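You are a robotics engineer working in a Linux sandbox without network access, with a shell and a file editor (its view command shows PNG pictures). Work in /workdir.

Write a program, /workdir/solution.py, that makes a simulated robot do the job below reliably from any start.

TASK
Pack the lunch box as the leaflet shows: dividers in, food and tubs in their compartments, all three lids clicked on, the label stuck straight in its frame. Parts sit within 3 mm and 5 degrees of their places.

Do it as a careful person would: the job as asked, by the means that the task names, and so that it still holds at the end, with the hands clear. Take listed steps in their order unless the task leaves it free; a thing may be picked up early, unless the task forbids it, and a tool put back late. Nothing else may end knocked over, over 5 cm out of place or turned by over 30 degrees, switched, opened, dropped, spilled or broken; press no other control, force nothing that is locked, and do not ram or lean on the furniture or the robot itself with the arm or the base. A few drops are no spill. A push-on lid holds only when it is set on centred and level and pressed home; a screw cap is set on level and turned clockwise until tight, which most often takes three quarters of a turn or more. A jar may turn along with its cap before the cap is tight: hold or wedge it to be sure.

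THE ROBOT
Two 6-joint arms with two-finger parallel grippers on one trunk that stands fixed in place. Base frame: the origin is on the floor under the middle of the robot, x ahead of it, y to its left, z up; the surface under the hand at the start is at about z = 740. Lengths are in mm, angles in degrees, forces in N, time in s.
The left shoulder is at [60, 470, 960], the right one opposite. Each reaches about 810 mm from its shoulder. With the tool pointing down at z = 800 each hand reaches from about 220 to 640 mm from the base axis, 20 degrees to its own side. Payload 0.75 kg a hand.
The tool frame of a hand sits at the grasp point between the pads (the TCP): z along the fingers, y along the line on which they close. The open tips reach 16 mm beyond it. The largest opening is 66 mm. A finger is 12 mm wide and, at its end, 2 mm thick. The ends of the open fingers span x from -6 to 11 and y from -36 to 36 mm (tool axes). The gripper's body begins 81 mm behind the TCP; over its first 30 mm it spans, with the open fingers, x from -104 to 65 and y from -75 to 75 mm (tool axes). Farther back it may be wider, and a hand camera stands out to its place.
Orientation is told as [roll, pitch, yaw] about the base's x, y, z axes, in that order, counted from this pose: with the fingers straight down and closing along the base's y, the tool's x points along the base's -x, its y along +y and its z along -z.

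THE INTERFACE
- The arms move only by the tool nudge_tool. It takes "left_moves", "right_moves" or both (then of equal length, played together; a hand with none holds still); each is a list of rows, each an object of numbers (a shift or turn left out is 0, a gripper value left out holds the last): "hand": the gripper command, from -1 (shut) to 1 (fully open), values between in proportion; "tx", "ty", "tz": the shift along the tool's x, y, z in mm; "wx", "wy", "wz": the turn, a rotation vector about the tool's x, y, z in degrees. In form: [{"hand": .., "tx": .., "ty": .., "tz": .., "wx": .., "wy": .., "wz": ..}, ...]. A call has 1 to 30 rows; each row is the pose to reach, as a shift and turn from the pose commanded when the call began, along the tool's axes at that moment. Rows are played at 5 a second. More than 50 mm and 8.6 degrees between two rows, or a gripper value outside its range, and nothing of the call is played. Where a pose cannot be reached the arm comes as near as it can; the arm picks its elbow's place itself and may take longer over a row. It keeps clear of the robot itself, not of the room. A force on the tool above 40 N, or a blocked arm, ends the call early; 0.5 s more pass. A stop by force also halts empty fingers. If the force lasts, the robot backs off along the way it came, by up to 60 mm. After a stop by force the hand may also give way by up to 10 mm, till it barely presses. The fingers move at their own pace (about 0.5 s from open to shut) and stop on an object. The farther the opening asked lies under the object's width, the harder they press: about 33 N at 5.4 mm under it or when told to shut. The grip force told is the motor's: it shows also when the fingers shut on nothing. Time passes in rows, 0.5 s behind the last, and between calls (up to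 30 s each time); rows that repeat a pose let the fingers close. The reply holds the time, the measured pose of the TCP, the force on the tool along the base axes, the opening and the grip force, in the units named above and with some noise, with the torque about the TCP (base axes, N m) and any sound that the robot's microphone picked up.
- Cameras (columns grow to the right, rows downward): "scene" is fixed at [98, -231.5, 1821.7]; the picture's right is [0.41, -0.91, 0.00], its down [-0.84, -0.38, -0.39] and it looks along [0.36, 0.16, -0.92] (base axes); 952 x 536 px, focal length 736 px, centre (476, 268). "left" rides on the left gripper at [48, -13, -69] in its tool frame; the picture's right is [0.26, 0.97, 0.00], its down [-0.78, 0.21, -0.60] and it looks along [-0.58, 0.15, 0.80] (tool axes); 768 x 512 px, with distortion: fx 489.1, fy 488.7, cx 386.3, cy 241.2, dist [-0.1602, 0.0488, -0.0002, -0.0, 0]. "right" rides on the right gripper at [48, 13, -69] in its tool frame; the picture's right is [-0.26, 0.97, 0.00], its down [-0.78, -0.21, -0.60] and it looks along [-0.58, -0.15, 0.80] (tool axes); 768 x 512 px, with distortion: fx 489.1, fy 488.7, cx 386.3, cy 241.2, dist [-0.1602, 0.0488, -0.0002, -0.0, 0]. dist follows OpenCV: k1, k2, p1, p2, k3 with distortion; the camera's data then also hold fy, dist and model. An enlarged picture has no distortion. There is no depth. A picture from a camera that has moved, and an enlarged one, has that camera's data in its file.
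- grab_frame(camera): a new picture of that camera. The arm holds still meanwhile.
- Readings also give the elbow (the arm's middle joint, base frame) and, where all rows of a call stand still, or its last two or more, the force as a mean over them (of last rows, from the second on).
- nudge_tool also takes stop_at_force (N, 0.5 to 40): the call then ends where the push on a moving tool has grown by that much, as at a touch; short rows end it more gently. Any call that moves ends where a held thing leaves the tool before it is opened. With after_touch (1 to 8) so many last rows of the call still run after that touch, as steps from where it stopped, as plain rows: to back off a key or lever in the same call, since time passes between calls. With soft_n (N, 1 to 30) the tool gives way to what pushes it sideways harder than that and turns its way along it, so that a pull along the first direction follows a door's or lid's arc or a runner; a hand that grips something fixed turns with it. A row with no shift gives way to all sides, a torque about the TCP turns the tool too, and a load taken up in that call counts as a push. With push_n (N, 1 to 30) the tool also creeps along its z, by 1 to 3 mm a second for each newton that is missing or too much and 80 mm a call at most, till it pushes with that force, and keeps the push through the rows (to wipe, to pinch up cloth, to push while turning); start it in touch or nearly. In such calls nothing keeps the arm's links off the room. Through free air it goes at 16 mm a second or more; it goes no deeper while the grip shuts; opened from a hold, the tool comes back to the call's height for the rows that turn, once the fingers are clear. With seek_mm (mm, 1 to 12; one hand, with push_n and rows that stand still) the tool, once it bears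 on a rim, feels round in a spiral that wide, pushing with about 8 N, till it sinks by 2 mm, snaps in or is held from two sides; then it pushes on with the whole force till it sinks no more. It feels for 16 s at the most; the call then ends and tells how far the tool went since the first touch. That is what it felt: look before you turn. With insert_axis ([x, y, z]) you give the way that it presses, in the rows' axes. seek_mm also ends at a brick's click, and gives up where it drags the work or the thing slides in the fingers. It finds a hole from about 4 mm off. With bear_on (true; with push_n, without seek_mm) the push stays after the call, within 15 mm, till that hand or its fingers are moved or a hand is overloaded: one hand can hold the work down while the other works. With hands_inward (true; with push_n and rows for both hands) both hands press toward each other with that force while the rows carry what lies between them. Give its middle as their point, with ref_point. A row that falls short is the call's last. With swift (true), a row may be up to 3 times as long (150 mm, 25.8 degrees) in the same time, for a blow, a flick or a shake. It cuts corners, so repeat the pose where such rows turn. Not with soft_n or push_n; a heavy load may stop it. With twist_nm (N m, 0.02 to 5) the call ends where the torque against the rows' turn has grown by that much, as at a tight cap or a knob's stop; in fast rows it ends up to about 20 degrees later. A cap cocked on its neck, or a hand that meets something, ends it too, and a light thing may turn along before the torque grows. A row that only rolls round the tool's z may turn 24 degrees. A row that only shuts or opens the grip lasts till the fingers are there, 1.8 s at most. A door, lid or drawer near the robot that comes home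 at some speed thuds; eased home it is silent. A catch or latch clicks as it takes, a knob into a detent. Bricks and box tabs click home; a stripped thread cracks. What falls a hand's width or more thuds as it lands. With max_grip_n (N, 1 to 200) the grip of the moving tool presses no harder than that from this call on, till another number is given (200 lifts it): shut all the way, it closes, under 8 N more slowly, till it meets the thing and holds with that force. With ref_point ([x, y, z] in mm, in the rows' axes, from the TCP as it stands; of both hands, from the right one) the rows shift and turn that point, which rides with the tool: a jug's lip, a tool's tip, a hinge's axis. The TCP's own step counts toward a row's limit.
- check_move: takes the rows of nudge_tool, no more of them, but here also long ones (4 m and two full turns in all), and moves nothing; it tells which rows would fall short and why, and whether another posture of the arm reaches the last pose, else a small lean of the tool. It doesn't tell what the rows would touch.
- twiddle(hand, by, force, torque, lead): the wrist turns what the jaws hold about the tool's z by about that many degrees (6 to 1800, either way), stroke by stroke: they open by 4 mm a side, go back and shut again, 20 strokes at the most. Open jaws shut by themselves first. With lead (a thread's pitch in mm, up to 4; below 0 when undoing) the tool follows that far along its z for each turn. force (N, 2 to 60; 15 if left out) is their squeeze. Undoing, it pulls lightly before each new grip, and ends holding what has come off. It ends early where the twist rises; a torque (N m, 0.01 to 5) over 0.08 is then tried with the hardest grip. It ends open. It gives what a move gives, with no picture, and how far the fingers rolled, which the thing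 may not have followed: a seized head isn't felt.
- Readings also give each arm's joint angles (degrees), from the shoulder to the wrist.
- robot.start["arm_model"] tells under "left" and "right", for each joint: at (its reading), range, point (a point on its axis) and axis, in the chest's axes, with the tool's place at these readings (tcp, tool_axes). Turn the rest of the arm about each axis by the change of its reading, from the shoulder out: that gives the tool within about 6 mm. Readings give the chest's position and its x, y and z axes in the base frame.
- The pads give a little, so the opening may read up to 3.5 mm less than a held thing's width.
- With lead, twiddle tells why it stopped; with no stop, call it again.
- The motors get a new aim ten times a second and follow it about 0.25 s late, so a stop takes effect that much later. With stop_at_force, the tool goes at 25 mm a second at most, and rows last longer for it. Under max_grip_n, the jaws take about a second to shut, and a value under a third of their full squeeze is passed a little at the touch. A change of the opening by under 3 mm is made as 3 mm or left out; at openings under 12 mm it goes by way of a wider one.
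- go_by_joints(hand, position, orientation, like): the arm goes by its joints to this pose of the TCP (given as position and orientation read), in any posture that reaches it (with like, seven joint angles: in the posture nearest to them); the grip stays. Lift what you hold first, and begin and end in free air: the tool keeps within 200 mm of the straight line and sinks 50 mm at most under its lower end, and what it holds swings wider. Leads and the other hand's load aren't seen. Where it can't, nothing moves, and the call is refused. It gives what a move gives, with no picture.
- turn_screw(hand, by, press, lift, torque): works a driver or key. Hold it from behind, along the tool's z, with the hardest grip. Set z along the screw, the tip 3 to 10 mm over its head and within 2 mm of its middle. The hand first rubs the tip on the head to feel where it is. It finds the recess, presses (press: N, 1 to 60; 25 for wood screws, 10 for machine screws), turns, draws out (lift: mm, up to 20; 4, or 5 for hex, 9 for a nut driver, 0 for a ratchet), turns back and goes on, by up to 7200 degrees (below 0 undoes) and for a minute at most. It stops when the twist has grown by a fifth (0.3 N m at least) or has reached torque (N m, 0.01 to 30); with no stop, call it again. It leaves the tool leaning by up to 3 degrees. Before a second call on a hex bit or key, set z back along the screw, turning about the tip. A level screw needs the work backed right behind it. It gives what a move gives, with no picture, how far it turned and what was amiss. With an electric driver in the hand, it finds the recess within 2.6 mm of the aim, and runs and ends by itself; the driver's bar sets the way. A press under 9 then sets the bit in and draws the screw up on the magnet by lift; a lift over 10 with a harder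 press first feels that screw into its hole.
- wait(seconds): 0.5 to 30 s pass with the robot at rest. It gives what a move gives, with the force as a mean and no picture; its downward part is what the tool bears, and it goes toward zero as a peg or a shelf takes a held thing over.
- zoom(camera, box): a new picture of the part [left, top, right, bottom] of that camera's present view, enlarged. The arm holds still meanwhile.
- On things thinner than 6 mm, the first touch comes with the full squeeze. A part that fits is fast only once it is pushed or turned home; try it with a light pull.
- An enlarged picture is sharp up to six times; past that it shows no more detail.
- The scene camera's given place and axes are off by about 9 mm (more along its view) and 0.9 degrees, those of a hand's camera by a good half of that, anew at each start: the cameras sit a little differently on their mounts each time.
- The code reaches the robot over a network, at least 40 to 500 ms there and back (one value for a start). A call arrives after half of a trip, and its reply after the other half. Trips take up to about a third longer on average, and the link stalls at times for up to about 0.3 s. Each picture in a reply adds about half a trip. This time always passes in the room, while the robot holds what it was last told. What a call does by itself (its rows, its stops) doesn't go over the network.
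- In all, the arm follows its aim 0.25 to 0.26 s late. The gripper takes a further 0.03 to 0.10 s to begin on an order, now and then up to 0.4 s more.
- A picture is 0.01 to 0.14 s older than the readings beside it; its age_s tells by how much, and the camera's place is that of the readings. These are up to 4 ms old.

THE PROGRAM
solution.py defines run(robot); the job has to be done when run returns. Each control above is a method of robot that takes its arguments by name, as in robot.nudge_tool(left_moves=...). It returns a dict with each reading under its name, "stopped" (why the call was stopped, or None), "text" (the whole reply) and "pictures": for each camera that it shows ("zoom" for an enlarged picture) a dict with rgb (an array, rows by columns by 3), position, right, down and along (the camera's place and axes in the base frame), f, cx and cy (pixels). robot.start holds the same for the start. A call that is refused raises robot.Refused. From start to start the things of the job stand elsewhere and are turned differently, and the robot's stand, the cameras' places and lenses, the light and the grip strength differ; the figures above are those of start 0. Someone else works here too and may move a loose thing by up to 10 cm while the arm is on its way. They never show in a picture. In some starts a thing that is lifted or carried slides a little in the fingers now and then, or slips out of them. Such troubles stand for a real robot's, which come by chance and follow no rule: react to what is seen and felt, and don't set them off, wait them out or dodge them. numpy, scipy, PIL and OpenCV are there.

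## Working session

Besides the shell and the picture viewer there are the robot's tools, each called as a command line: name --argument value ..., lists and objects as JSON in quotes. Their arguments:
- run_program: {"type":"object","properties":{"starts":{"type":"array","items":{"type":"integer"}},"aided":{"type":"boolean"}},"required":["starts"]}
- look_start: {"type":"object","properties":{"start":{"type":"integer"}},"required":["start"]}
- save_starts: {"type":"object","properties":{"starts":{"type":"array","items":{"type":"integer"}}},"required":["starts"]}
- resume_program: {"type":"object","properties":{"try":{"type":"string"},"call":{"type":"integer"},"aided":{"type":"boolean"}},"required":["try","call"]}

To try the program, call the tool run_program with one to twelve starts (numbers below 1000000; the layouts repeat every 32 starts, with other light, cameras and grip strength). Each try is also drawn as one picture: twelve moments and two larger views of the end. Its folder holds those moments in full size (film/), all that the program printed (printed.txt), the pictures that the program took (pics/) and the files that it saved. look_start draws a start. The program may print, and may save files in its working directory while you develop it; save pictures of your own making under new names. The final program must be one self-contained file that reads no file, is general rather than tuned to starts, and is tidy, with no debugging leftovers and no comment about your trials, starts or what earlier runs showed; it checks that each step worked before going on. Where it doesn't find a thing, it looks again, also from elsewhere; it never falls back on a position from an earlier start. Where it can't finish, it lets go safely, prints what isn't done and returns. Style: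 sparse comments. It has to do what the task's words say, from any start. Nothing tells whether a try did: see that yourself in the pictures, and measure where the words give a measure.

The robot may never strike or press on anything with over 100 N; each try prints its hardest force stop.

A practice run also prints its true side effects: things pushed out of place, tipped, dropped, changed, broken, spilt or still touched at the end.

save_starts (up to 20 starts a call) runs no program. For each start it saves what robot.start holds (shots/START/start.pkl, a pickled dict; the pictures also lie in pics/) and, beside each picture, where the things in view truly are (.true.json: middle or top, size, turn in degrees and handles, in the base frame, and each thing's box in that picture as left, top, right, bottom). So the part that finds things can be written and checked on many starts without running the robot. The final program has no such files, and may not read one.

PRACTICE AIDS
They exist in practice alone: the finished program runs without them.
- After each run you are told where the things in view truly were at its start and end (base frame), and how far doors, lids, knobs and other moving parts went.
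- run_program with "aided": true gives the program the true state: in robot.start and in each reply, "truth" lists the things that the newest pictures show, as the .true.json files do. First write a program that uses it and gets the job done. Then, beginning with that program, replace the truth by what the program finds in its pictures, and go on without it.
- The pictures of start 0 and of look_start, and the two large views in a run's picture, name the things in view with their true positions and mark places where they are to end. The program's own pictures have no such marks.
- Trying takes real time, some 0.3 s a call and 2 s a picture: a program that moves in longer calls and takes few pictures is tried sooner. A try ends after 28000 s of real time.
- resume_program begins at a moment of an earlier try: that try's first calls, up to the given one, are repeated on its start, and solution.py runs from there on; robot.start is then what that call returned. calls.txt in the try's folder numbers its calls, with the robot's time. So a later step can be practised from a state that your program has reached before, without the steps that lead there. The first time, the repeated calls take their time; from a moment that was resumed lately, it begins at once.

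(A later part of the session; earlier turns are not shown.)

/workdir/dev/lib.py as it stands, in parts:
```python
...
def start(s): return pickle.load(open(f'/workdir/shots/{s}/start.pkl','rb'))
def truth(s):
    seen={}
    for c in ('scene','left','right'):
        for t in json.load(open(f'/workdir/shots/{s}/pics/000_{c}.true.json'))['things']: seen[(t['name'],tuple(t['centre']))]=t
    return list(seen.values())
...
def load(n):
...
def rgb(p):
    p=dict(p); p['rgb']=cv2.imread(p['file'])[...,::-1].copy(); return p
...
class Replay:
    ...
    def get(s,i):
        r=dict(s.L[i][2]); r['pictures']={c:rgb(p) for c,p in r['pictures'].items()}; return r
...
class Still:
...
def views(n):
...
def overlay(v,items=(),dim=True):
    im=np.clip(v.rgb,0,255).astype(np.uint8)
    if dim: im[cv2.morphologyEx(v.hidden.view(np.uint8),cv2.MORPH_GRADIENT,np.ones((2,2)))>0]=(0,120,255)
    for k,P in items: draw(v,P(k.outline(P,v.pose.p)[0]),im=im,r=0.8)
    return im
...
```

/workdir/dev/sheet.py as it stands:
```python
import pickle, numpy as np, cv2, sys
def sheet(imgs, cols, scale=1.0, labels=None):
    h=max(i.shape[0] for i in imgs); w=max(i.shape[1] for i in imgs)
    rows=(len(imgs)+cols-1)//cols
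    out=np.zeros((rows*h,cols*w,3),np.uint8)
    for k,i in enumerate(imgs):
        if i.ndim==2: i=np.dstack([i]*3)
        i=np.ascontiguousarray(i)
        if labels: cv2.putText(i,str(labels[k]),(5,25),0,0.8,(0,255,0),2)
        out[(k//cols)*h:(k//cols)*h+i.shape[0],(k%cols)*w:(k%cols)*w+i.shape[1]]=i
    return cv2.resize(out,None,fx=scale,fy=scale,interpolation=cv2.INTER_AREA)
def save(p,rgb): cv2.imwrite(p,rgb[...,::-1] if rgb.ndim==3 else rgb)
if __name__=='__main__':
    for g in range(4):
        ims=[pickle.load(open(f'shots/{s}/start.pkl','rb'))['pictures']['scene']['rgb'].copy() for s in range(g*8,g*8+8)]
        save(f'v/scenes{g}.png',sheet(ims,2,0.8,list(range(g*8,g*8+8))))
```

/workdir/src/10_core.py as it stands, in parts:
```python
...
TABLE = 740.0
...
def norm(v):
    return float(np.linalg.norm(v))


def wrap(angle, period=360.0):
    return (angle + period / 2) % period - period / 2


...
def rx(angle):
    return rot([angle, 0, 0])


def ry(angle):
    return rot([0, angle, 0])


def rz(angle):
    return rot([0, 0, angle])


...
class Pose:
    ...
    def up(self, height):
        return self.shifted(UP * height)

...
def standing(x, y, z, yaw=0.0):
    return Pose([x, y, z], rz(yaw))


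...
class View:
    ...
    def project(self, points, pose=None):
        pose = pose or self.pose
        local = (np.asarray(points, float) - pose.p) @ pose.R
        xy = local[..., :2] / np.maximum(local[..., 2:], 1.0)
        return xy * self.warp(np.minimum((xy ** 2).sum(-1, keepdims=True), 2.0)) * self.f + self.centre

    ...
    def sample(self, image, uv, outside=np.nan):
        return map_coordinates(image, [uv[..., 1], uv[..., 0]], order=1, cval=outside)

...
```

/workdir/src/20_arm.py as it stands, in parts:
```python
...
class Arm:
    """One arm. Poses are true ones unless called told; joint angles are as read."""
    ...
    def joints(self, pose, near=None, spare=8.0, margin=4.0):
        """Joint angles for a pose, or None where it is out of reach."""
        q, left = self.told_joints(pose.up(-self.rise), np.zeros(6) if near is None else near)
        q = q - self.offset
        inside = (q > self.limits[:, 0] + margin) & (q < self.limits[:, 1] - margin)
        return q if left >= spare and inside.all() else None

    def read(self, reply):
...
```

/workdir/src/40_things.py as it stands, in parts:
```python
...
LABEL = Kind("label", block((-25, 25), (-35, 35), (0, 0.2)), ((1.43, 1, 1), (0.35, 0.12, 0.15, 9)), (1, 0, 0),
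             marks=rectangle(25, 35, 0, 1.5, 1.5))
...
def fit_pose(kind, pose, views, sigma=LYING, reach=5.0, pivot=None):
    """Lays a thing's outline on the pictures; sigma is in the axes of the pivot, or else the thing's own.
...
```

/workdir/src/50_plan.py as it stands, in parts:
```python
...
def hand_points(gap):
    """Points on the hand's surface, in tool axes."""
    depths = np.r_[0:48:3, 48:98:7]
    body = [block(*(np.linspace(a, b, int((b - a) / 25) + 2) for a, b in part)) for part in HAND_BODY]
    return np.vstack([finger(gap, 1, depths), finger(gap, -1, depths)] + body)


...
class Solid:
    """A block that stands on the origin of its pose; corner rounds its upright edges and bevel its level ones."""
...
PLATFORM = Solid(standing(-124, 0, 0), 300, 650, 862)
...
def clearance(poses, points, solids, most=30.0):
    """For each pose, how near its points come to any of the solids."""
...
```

View /workdir/v/a.png

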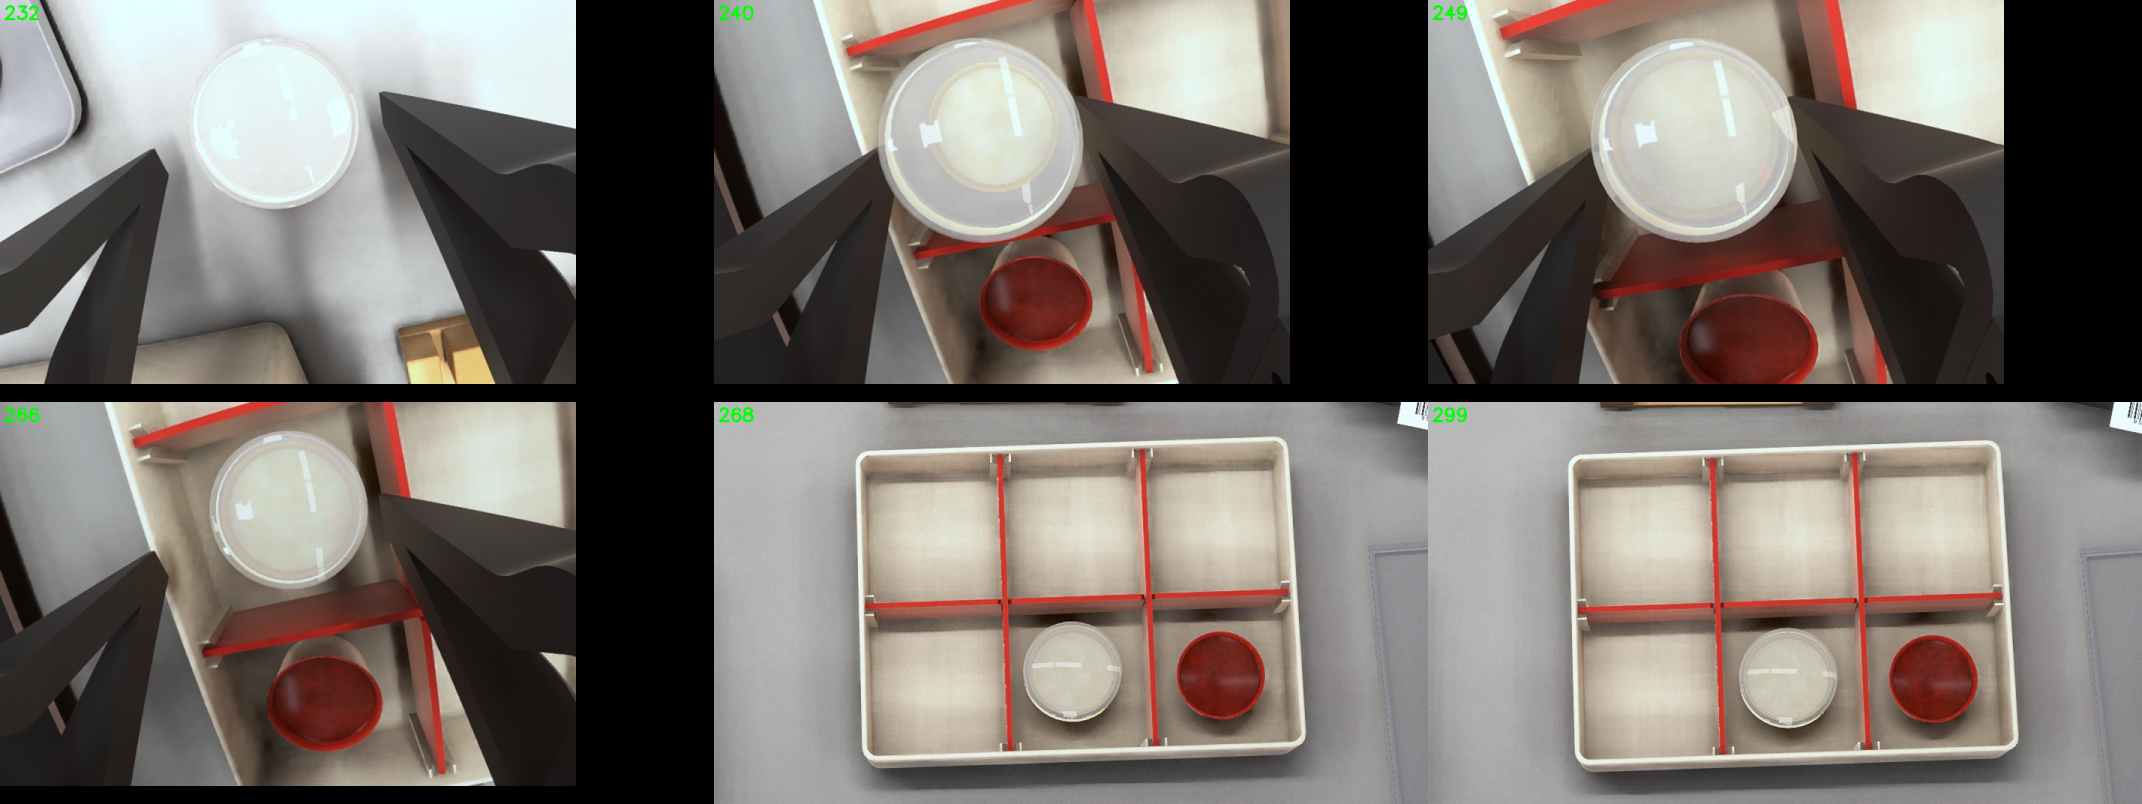

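```bash
cd /workdir && cut -c1-230 runs/032_start2/dev.txt | grep -v "^\[[0-9]*\] \[(" ; python3 - <<'E'
exec(open('/workdir/dev/lib.py').read())
V=views(32); W=views(29); print(list(V),list(W))
k=list(V); w=list(W)
sel=[W[w[2]],W[w[4]],W[w[-1]],V[k[1]],V[k[3]],V[k[11]],V[k[13]],V[k[2]],V[k[12]]]
save('v/a.png',sheet([cv2.resize(overlay(v,dim=False),(768,512)) for v in sel],3,0.8))
E
```

```text
[393] ((52,), {}) tip [ 354.95 -178.35  838.82] F [ 0.6 -0.4  3.2] w 0.0 [([369.0, -179.0, 820.0], [50.0, 70.0, 0.0], -87.0, 49, [793.0, 846.0])]
[396] ((30,), {}) tip [ 343.76 -177.6   825.94] F [0.9 0.8 2.5] w 0.0 [([363.0, -178.0, 813.0], [50.0, 70.0, 0.0], -87.0, 33, [793.0, 834.0])]
[399] ((30,), {'x': 6}) tip [ 345.22 -184.02  824.62] F [ 1.7  4.7 -4. ] w 0.0 [([365.0, -185.0, 813.0], [50.0, 70.0, 0.0], -87.0, 32, [793.0, 832.0])]
[402] ((30,), {'x': 6, 'y': -6}) tip [ 340.01 -184.93  824.49] F [ 3.6  3.4 -3.1] w 0.0 [([359.0, -185.0, 813.0], [50.0, 70.0, 0.0], -87.0, 31, [793.0, 832.0])]
[405] ((30,), {}) tip [ 343.33 -178.83  824.4 ] F [-3.6 -4.1  1.1] w 0.0 [([363.0, -179.0, 813.0], [50.0, 70.0, 0.0], -87.0, 32, [793.0, 832.0])]
[408] ((15,), {}) tip [ 339.54 -178.09  814.24] F [1.6 0.6 2.3] w 0.0 [([361.0, -178.0, 807.0], [50.0, 70.0, 0.0], -87.0, 21, [793.0, 822.0])]
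[411] ((6,), {}) tip [ 339.18 -178.66  807.11] F [1.6 0.6 2.7] w 0.0 [([361.0, -179.0, 804.0], [50.0, 70.0, 0.0], -87.0, 8, [793.0, 815.0])]
[414] ((6,), {'x': 6}) tip [ 339.14 -184.06  805.54] F [-0.1  5.4 -3.3] w 0.0 [([361.0, -184.0, 803.0], [50.0, 70.0, 0.0], -87.0, 5, [793.0, 813.0])]
[417] ((6,), {'x': 6, 'y': -6}) tip [ 333.87 -186.42  806.99] F [ 3.3  4.  -5.8] w 0.0 [([356.0, -186.0, 804.0], [50.0, 70.0, 0.0], -87.0, 9, [793.0, 815.0])]
[420] ((6,), {}) tip [ 336.77 -178.83  806.68] F [-2.8 -4.4  1.2] w 0.0 [([359.0, -179.0, 804.0], [50.0, 70.0, 0.0], -87.0, 7, [793.0, 814.0])]
[423] ((0, -3), {}) tip [ 338.94 -177.76  803.55] F [-3.6 -1.4  8.2] w 0.0 [([361.0, -178.0, 802.0], [50.0, 70.0, 0.0], -87.0, 0, [793.0, 811.0])]
[426] ((6,), {}) tip [ 338.93 -178.24  807.48] F [ 1.8  3.7 -5.7] w 0.0 [([361.0, -178.0, 804.0], [50.0, 70.0, 0.0], -87.0, 10, [793.0, 815.0])]
[429] ((6,), {'x': 6}) tip [ 337.05 -182.88  805.92] F [-0.1  5.8 -3.5] w 0.0 [([359.0, -183.0, 803.0], [50.0, 70.0, 0.0], -87.0, 6, [793.0, 814.0])]
[432] ((6, 15), {}) tip [ 337.76 -180.16  821.39] F [ 0.5 -1.4 -3.5] w 0.0 [([358.0, -180.0, 811.0], [50.0, 70.0, 0.0], -87.0, 28, [793.0, 829.0])]
real 119 s, cpu 1 s, sim 817.8
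[392, 393, 395, 396, 398, 399, 401, 402, 404, 405, 407, 408, 410, 411, 413, 414, 416, 417, 419, 420, 422, 423, 425, 426, 428, 429, 431, 432] [363, 366, 367, 371, 372, 374, 375, 377, 378, 380, 381, 383, 384]
```

View /workdir/v/a.png

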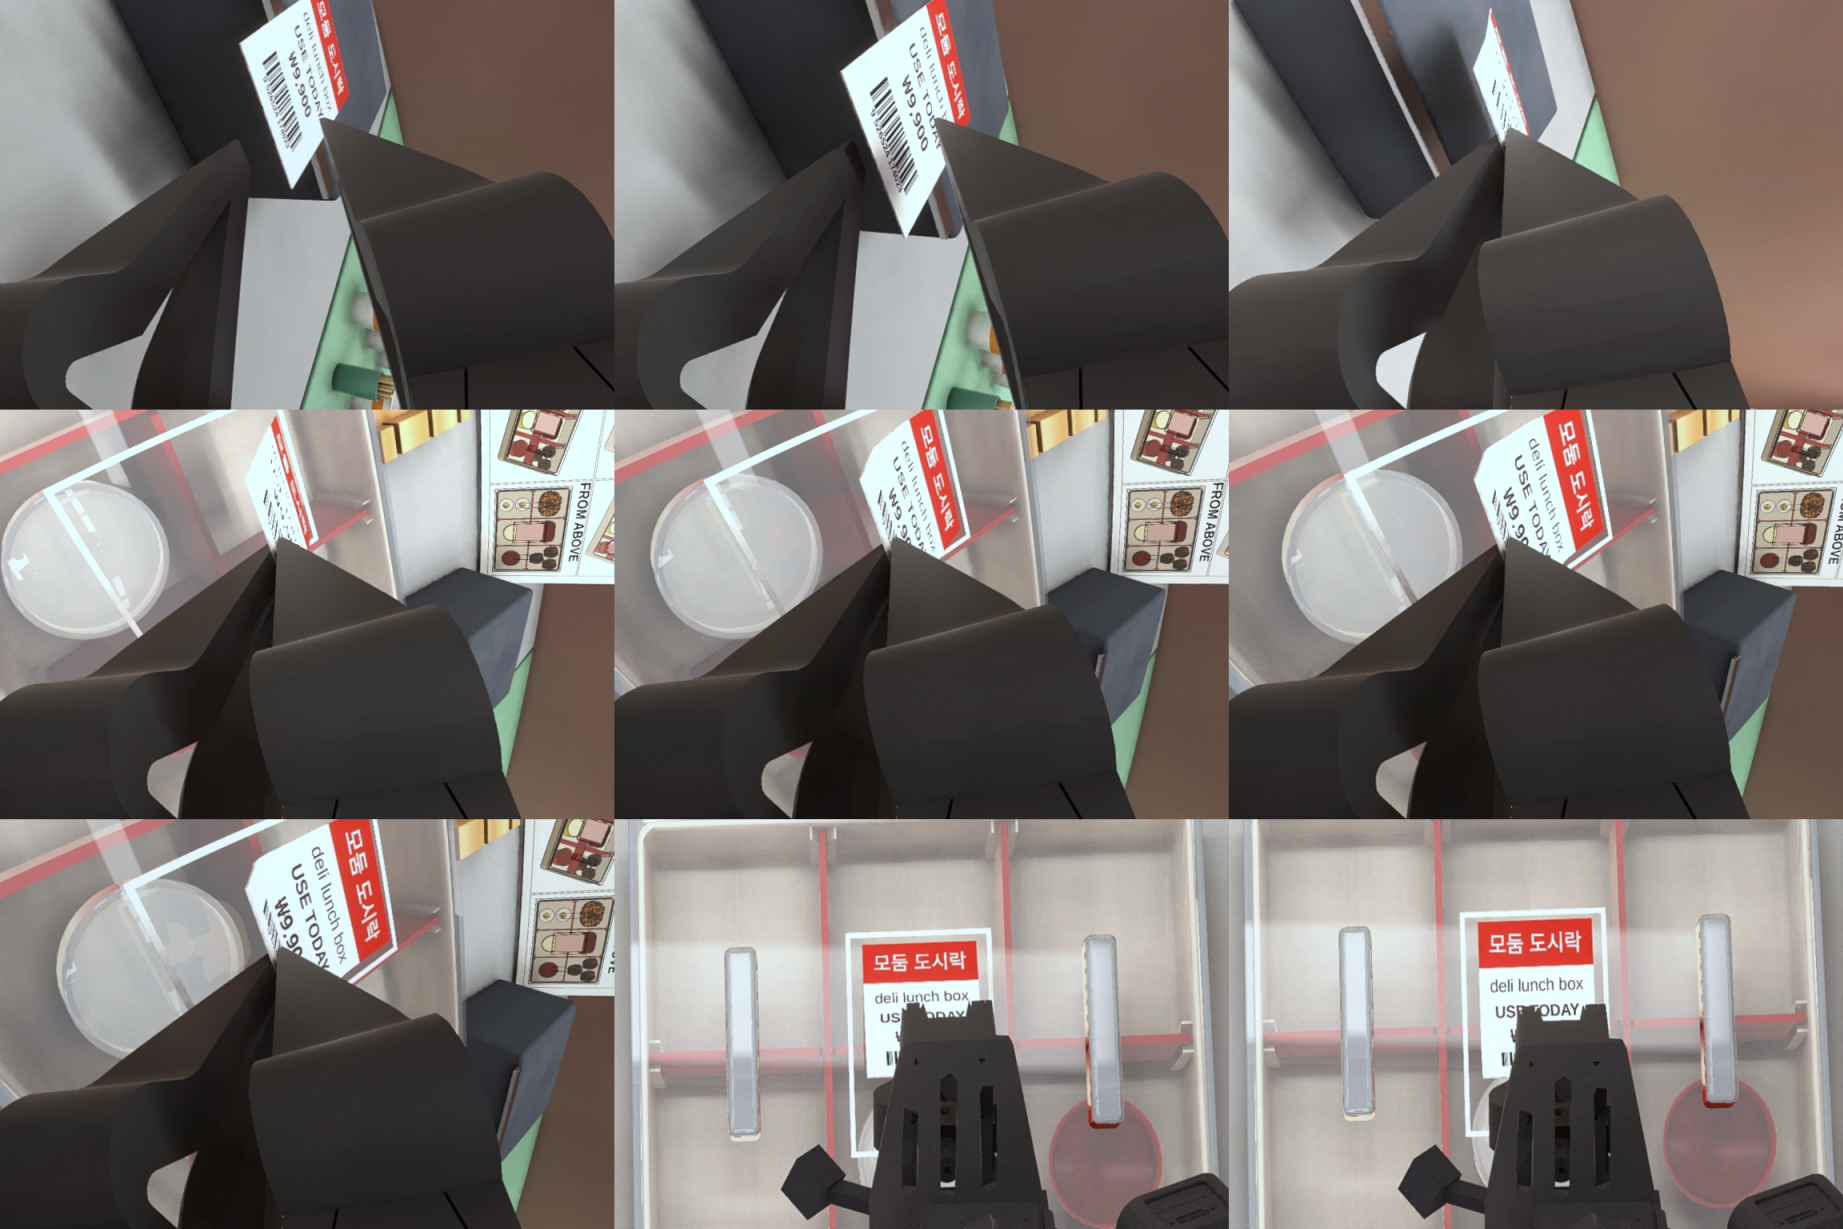

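```bash
cd /workdir && cat > dev/t_label.py <<'E'
exec(open('/workdir/dev/lib.py').read())
TIP=np.array([2.5,0,16.]); FOLD=70/3
B=np.array([[0,0,1],[1,0,0],[0,1,0]],float)
def pinch(psi,p,h): return Pose(R=rz(90+psi)@ry(p)@B)*Pose(-TIP-[0,0,h])
for st in range(32):
    T=truth(st); arm=Arm(Still(start(st)),'right')
    b=[t for t in T if t['name'].endswith('lunch box')][0]; l=[t for t in T if 'label' in t['name']]
    yaw=b['yaw'] if abs(wrap(b['yaw']+90))<45 or abs(b['yaw'])<45 else wrap(b['yaw']+180)
    box=standing(*b['centre'][:2],TABLE,yaw)
    if not l: print(st,'no label'); continue
    L=standing(*l[0]['centre'][:2],815.5,l[0]['yaw'])
    solids=[PLATFORM,Solid(standing(0,0,0),2000,2000,TABLE),Solid(box,127,92.5,53.5),Solid(L*Pose([0,45,-75.5]),59,55,75)]+[Solid(box*Pose([s*80,0,53]),7,42,15) for s in(1,-1)]
    def ok(P,gap):
        q=arm.joints(P,None,4,4)
        if q is None: return '      x    '
        if norm(P([0,0,-arm.hand])-arm.shoulder)<220: return '      n    '
        pts=hand_points(gap); pts=pts[pts[:,2]<-10]
        return '%3d%4d%4d'%(clearance([P],pts,solids)[0],q[3],q[4])
    G=box.up(53.5)
    print('%2d %3d %4d %4d|%3d %4d %4d'%(st,*b['centre'][:2],yaw,*l[0]['centre'][:2],l[0]['yaw']),'take',*[ok(L*Pose([0,FOLD-35,0])*pinch(0,p,12)*Pose([0,0,-25]),30) for p in(22,35,50)],'| put',*[ok(G*Pose([0,FOLD-35,0],rx(-p))*pinch(0,0,12)*Pose([0,0,0]),8) for p in(45,55,65,75)])
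E
python3 dev/t_label.py; python3 - <<'E'
exec(open('/workdir/dev/lib.py').read())
L=load(25)
print([(r.get('heard')) for n,k,r in L if r.get('heard')])
V=views(29); v=V[363]; t=[t for t in v.truth if 'label' in t['name']][0]; print(t)
P,f,s=fit_pose(LABEL,standing(t['centre'][0]+5,t['centre'][1]+1,815.5,t['yaw']),[v]); print(P.p,P.yaw,f)
ys=np.arange(10,40,0.5); red=(v.rgb[...,0]-v.rgb[...,1])/(v.rgb[...,0]+v.rgb[...,1])
print(np.c_[ys,v.sample(red,v.project(P(np.c_[0*ys+23,ys,0*ys])))].T)
E
```

```text
 0 429 -148  -93|577 -442  -83 take  30  -9 -52  30 -13 -26  30  57   4 | put  15 -74  40  21 -54  36  28 -33  38  30 -16  44
 1 331 -161 -104|494 -418  -94 take       n      30  29 -36  30  76 -11 | put  -7 -61  53   1 -50  47  24 -36  43       x    
 2 348 -179  -86|482 -386 -101 take  19  49 -62  30  57 -40  30 -84  22 | put  11 -85  39  21 -66  32       x      30 -19  35
 3 380 -140  -99|540 -425 -112 take  30  57 -57  30  70 -39  30 -71  26 | put  15 -66  48  21 -52  43       x      30 -18  45
 4 316 -143  -82|455 -418  -97 take       n           n      30  77 -15 | put -20 -81  40  -2 -63  34       x      30 -19  37
 5 299 -238  -85|508 -510  -89 take       n      30 -18 -34  30 -67  -7 | put -27  87 -40 -14 -76  30       x      19 -22  29
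 6 335 -204  -88|467 -554  -95 take       n           n      30 -57  -9 | put   0 -86  40   8 -69  32       x      30 -20  33
 7 362  -85 -103|596 -443  -76 take  30 -25 -49  30 -36 -26  30  61  12 | put  15 -56  57  21 -44  53       x           x    
 8 366 -174   -8|486 -459  -79 take       n           n      30 -71 -11 | put  15  88  37  21  66  30  28  39  30  30  17  36
 9 376 -109  -98|554 -478  -62 take  30 -61 -56  30 -74 -39  30  67  28 | put  15 -63  50  21 -49  46       x      30 -18  48
10 297  -54  -83|473 -381  -68 take       n           n      30 -71 -11 | put -27 -66  47 -16 -51  43       x      18 -17  47
11 419 -227  -76|609 -417  -89 take  30   9 -47  30  14 -22  30 -34   7 | put  15  56 -26  21 -85  16  28 -33  19  30 -11  32
12 342 -215  -88|450 -484 -121 take       n      30  71 -46  30 -79  29 | put   6 -89  39  15 -71  31       x      30 -20  33
13 301 -120 -101|529 -416 -112 take  30  60 -58  30  71 -40  30 -71  27 | put -27 -58  56 -14 -47  50  -1 -34  47       x    
14 418 -158   -4|606 -472  -56 take  30 -71 -54  30 -88 -40  30  57  34 | put  15  74  41  21  55  37  28  34  38  30  17  44
15 357 -255  -91|531 -526  -59 take  30 -76 -60  30 -88 -46  30  63  36 | put  15  84 -38  21 -76  29       x      30 -20  31
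16 359 -168   -5|498 -438  -95 take       n      30  24 -35  30  71  -9 | put  15  85  38  21  65  31  28  39  31  30  18  37
17 382 -129  -91|506 -368 -100 take  30  49 -59  30  59 -38  30 -79  22 | put  15 -72  43  21 -55  38       x      30 -17  43
18 456 -185  -89|601 -449  -91 take  30   6 -48  30  10 -23  30 -30   5 | put  15 -86  33       x      28 -32  32  30 -14  41
19 345   -5  -90|467 -235  -75 take  18  32 -58  30  41 -34  30 -85  14 | put  10 -57  54  19 -43  52       x      30 -16  58
20 344 -178 -100|505 -399  -82 take       n      30   2 -33  30  13  -3 | put   5 -68  48  14 -55  42  28 -38  39  30 -20  40
21 371 -240    6|578 -523 -122 take  30  55 -53  30  70 -35       x     | put  15  64  51  21  53  44  28  38  41  30  21  41
22 383  -81  -92|546 -396  -77 take  30 -10 -56  30 -13 -29  30  87   4 | put  15 -65  47  21 -49  44       x      30 -16  49
23 323  -86  -79|475 -410  -94 take       n           n      30  75 -13 | put -13 -76  40  -2 -57  35       x      30 -17  42
24 364 -117  -90|547 -416 -118 take  30  70 -58  30  83 -43  30 -64  32 | put  15 -71  44  21 -54  39       x      30 -18  44
25 363 -167  -86|493 -463  -56 take  30 -70 -62  30 -79 -45  30  71  32 | put  15 -84  38  21 -64  32       x      30 -18  37
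26 409 -237 -106|647 -523 -106 take  30  24 -42  30  41 -20  30 -40  14 | put  15 -74  44  21 -58  38       x      30 -19  39
27 380 -212  -90|551 -437  -86 take  30   0 -56  30  -1 -29       x     | put  15 -89  37  21 -68  30       x      30 -18  35
28 445 -180  -94|592 -438 -124 take  12  75 -56  30 -89  43       x     | put  15 -79  37  21 -57  33  28 -34  35  30 -16  42
29 358 -126  -90|561 -462  -66 take  30 -50 -55  30 -63 -35  30  70  22 | put  15 -72  44  21 -55  39       x      30 -18  42
30 334 -187  -81|503 -381  -85 take       n      30  17 -34  30  66  -6 | put  -2  86 -37   6 -73  28       x      30 -19  33
31 313  -39  -91|447 -345  -73 take       n           n      30   5  -6 | put -22 -58  54  -2 -46  50       x      29 -17  52
['snap']
{'name': 'lunch box label', 'centre': [482.0, -386.0, 815.0], 'size': [50.0, 70.0, 0.0], 'yaw': -101.0, 'tilt': 0, 'foot_top_z': [815.0, 816.0]}
[ 487.21 -383.61  815.5 ] -100.76351533632294 1.0
[[10.   10.5  11.   11.5  12.   12.5  13.   13.5  14.   14.5  15.   15.5  16.   16.5  17.   17.5  18.   18.5  19.   19.5  20.   20.5  21.   21.5  22.   22.5  23.   23.5  24.   24.5  25.   25.5
  26.   26.5  27.   27.5  28.   28.5  29.   29.5  30.   30.5  31.   31.5  32.   32.5  33.   33.5  34.   34.5  35.   35.5  36.   36.5  37.   37.5  38.   38.5  39.   39.5 ]
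 [-0.04 -0.04 -0.04 -0.04 -0.04 -0.04 -0.04 -0.04 -0.04 -0.04 -0.04 -0.04 -0.04 -0.04 -0.04  0.02  0.39  0.56  0.57  0.58  0.58  0.58  0.59  0.6   0.61  0.61  0.61  0.61  0.6   0.6   0.6   0.59
   0.6   0.6   0.61  0.61  0.6   0.6   0.6   0.61  0.61  0.62  0.61  0.61  0.62  0.62  0.61  0.59  0.6   0.59  0.42  0.19  0.02 -0.03 -0.02 -0.02 -0.02 -0.01 -0.01 -0.01]]
```

```bash
cd /workdir && sed -i 's/^B=np.array.*/B=np.array([[0,0,1],[1,0,0],[0,1,0]],float)@rz(180)/; s/return .%3d%4d%4d.%(clearance(\[P\],pts,solids)\[0\],q\[3\],q\[4\])/return "%3d%4d%4d%4d"%(clearance([P],pts,solids)[0],q[3],q[4],q[5])/; s/      x    /        x      /; s/      n    /        n      /; s/(45,55,65,75)/(55,65,75)/' dev/t_label.py && python3 dev/t_label.py
```

```text
 0 429 -148  -93|577 -442  -83 take  30  -8 -52 -87  30 -11 -26 -83  30  54   4-149 | put  21 -54  37  11  28 -33  38 -11  30 -16  45 -28
 1 331 -161 -104|494 -418  -94 take         n        30  31 -36-102  30  78 -11-153 | put   3 -50  47  30  26 -36  44  14  30 -20  44  -3
 2 348 -179  -86|482 -386 -101 take  13  50 -62 -97  30  58 -40-113  30 -83  22  22 | put  20 -65  32  25  28 -40  31  -2  30 -19  36 -26
 3 380 -140  -99|540 -425 -112 take  30  58 -57-106  30  71 -39-124  30 -70  26  12 | put  21 -51  44  20  28 -34  43   2  30 -18  46 -14
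 4 316 -143  -82|455 -418  -97 take         n               n        30  79 -16-148 | put  -2 -63  34  24  10 -40  33   0  29 -19  37 -23
 5 299 -238  -85|508 -510  -89 take         n        30 -16 -34 -82  30 -63  -6 -33 | put -15 -75  31  39  -1 -49  26   8  19 -22  30 -22
 6 335 -204  -88|467 -554  -95 take         n               n        30 -53  -8 -45 | put   8 -68  32  30  28 -43  30   2  30 -20  34 -23
 7 362  -85 -103|596 -443  -76 take  30 -24 -49 -81  30 -35 -26 -68  30  61  11-163 | put  21 -44  53  20  28 -31  52   6  30 -17  53  -6
 8 366 -174   -8|486 -459  -79 take         n               n        30 -68 -10 -33 | put  21  67  29 157         x        30  17  36-147
 9 376 -109  -98|554 -478  -62 take  30 -60 -56 -71  30 -73 -39 -52  30  68  27 169 | put  21 -48  46  18  28 -33  46   1  30 -17  49 -14
10 297  -54  -83|473 -381  -68 take         n               n        30 -69 -10 -33 | put -17 -50  43  16  -1 -33  43  -1  18 -17  47 -17
11 419 -227  -76|609 -417  -89 take  30  10 -47 -94  30  16 -22-101  30 -36   7 -47 | put  21 -83  16  18  28 -33  20 -33  30 -11  32 -56
12 342 -215  -88|450 -484 -121 take         n        30  73 -46-114  30 -79  29  28 | put  15 -70  31  31  28 -44  29   1  30 -20  33 -25
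13 301 -120 -101|529 -416 -112 take  30  60 -58-106  30  72 -40-124  30 -70  27  14 | put -12 -47  51  29  -1 -34  47  14  19 -19  47   0
14 418 -158   -4|606 -472  -56 take  30 -70 -54 -60  30 -87 -40 -40         x       | put  21  56  36 165         x        30  17  43-153
15 357 -255  -91|531 -526  -59 take  30 -75 -60 -66  30 -87 -46 -49  30  64  35 162 | put  21 -75  29  33  28 -46  26   0  30 -20  31 -28
16 359 -168   -5|498 -438  -95 take         n        30  26 -35-101  30  74 -10-151 | put  21  66  31 157         x        30  18  36-150
17 382 -129  -91|506 -368 -100 take  30  50 -59-100  30  60 -38-117  30 -78  22  16 | put  21 -54  38  16  28 -34  39  -4  30 -17  44 -23
18 456 -185  -89|601 -449  -91 take  30   7 -48 -92  30  11 -23 -97  30 -34   5 -51 | put  21 -59  29   7  28 -32  32 -20  30 -14  41 -39
19 345   -5  -90|467 -235  -75 take  16  33 -58 -96  30  42 -34-110  30 -84  15  13 | put  19 -43  53   8  28 -29  54  -4  30 -15  58 -16
20 344 -178 -100|505 -399  -82 take         n        30   3 -33 -91  30  23  -3-111 | put  16 -54  42  28  28 -38  40   9  30 -20  41  -9
21 371 -240    6|578 -523 -122 take  30  56 -53-110  30  71 -36-129  30 -64  26   3 | put  21  54  44 146  28  38  40 164         x      
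22 383  -81  -92|546 -396  -77 take  30  -9 -56 -88  30 -12 -29 -83         x       | put  21 -48  44  12  28 -31  45  -5  30 -16  50 -20
23 323  -86  -79|475 -410  -94 take         n               n        30  77 -13-150 | put  -2 -56  36  15  17 -35  37  -7  30 -17  42 -26
24 364 -117  -90|547 -416 -118 take  30  70 -58-113  30  84 -43-131  30 -64  33  12 | put  21 -54  40  17  28 -35  40  -3  30 -17  44 -21
25 363 -167  -86|493 -463  -56 take  30 -69 -62 -75  30 -79 -45 -58  30  72  31 157 | put  21 -63  32  21  28 -39  32  -5  30 -18  37 -28
26 409 -237 -106|647 -523 -106 take  30  26 -42-102  30  42 -21-120  30 -41  15 -37 | put  21 -58  38  25  28 -38  37   3  30 -19  40 -17
27 380 -212  -90|551 -437  -86 take  30   0 -56 -90  30   0 -29 -90  30  75   0-164 | put  21 -67  30  24  28 -41  29  -4  30 -18  35 -29
28 445 -180  -94|592 -438 -124 take   8  76 -56-121  30 -88  43  40  30 -57  37   6 | put  21 -56  34  11  28 -33  36 -13  30 -16  43 -31
29 358 -126  -90|561 -462  -66 take  30 -49 -55 -75  30 -62 -35 -57         x       | put  21 -55  39  19  28 -35  39  -1  30 -18  43 -20
30 334 -187  -81|503 -381  -85 take         n        30  18 -34 -98  30  69  -7-150 | put   5 -72  29  28  27 -43  27  -4  30 -19  33 -30
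31 313  -39  -91|447 -345  -73 take         n               n        30  12  -6-100 | put  -2 -45  51  16  10 -31  50   2  29 -17  53 -11
```

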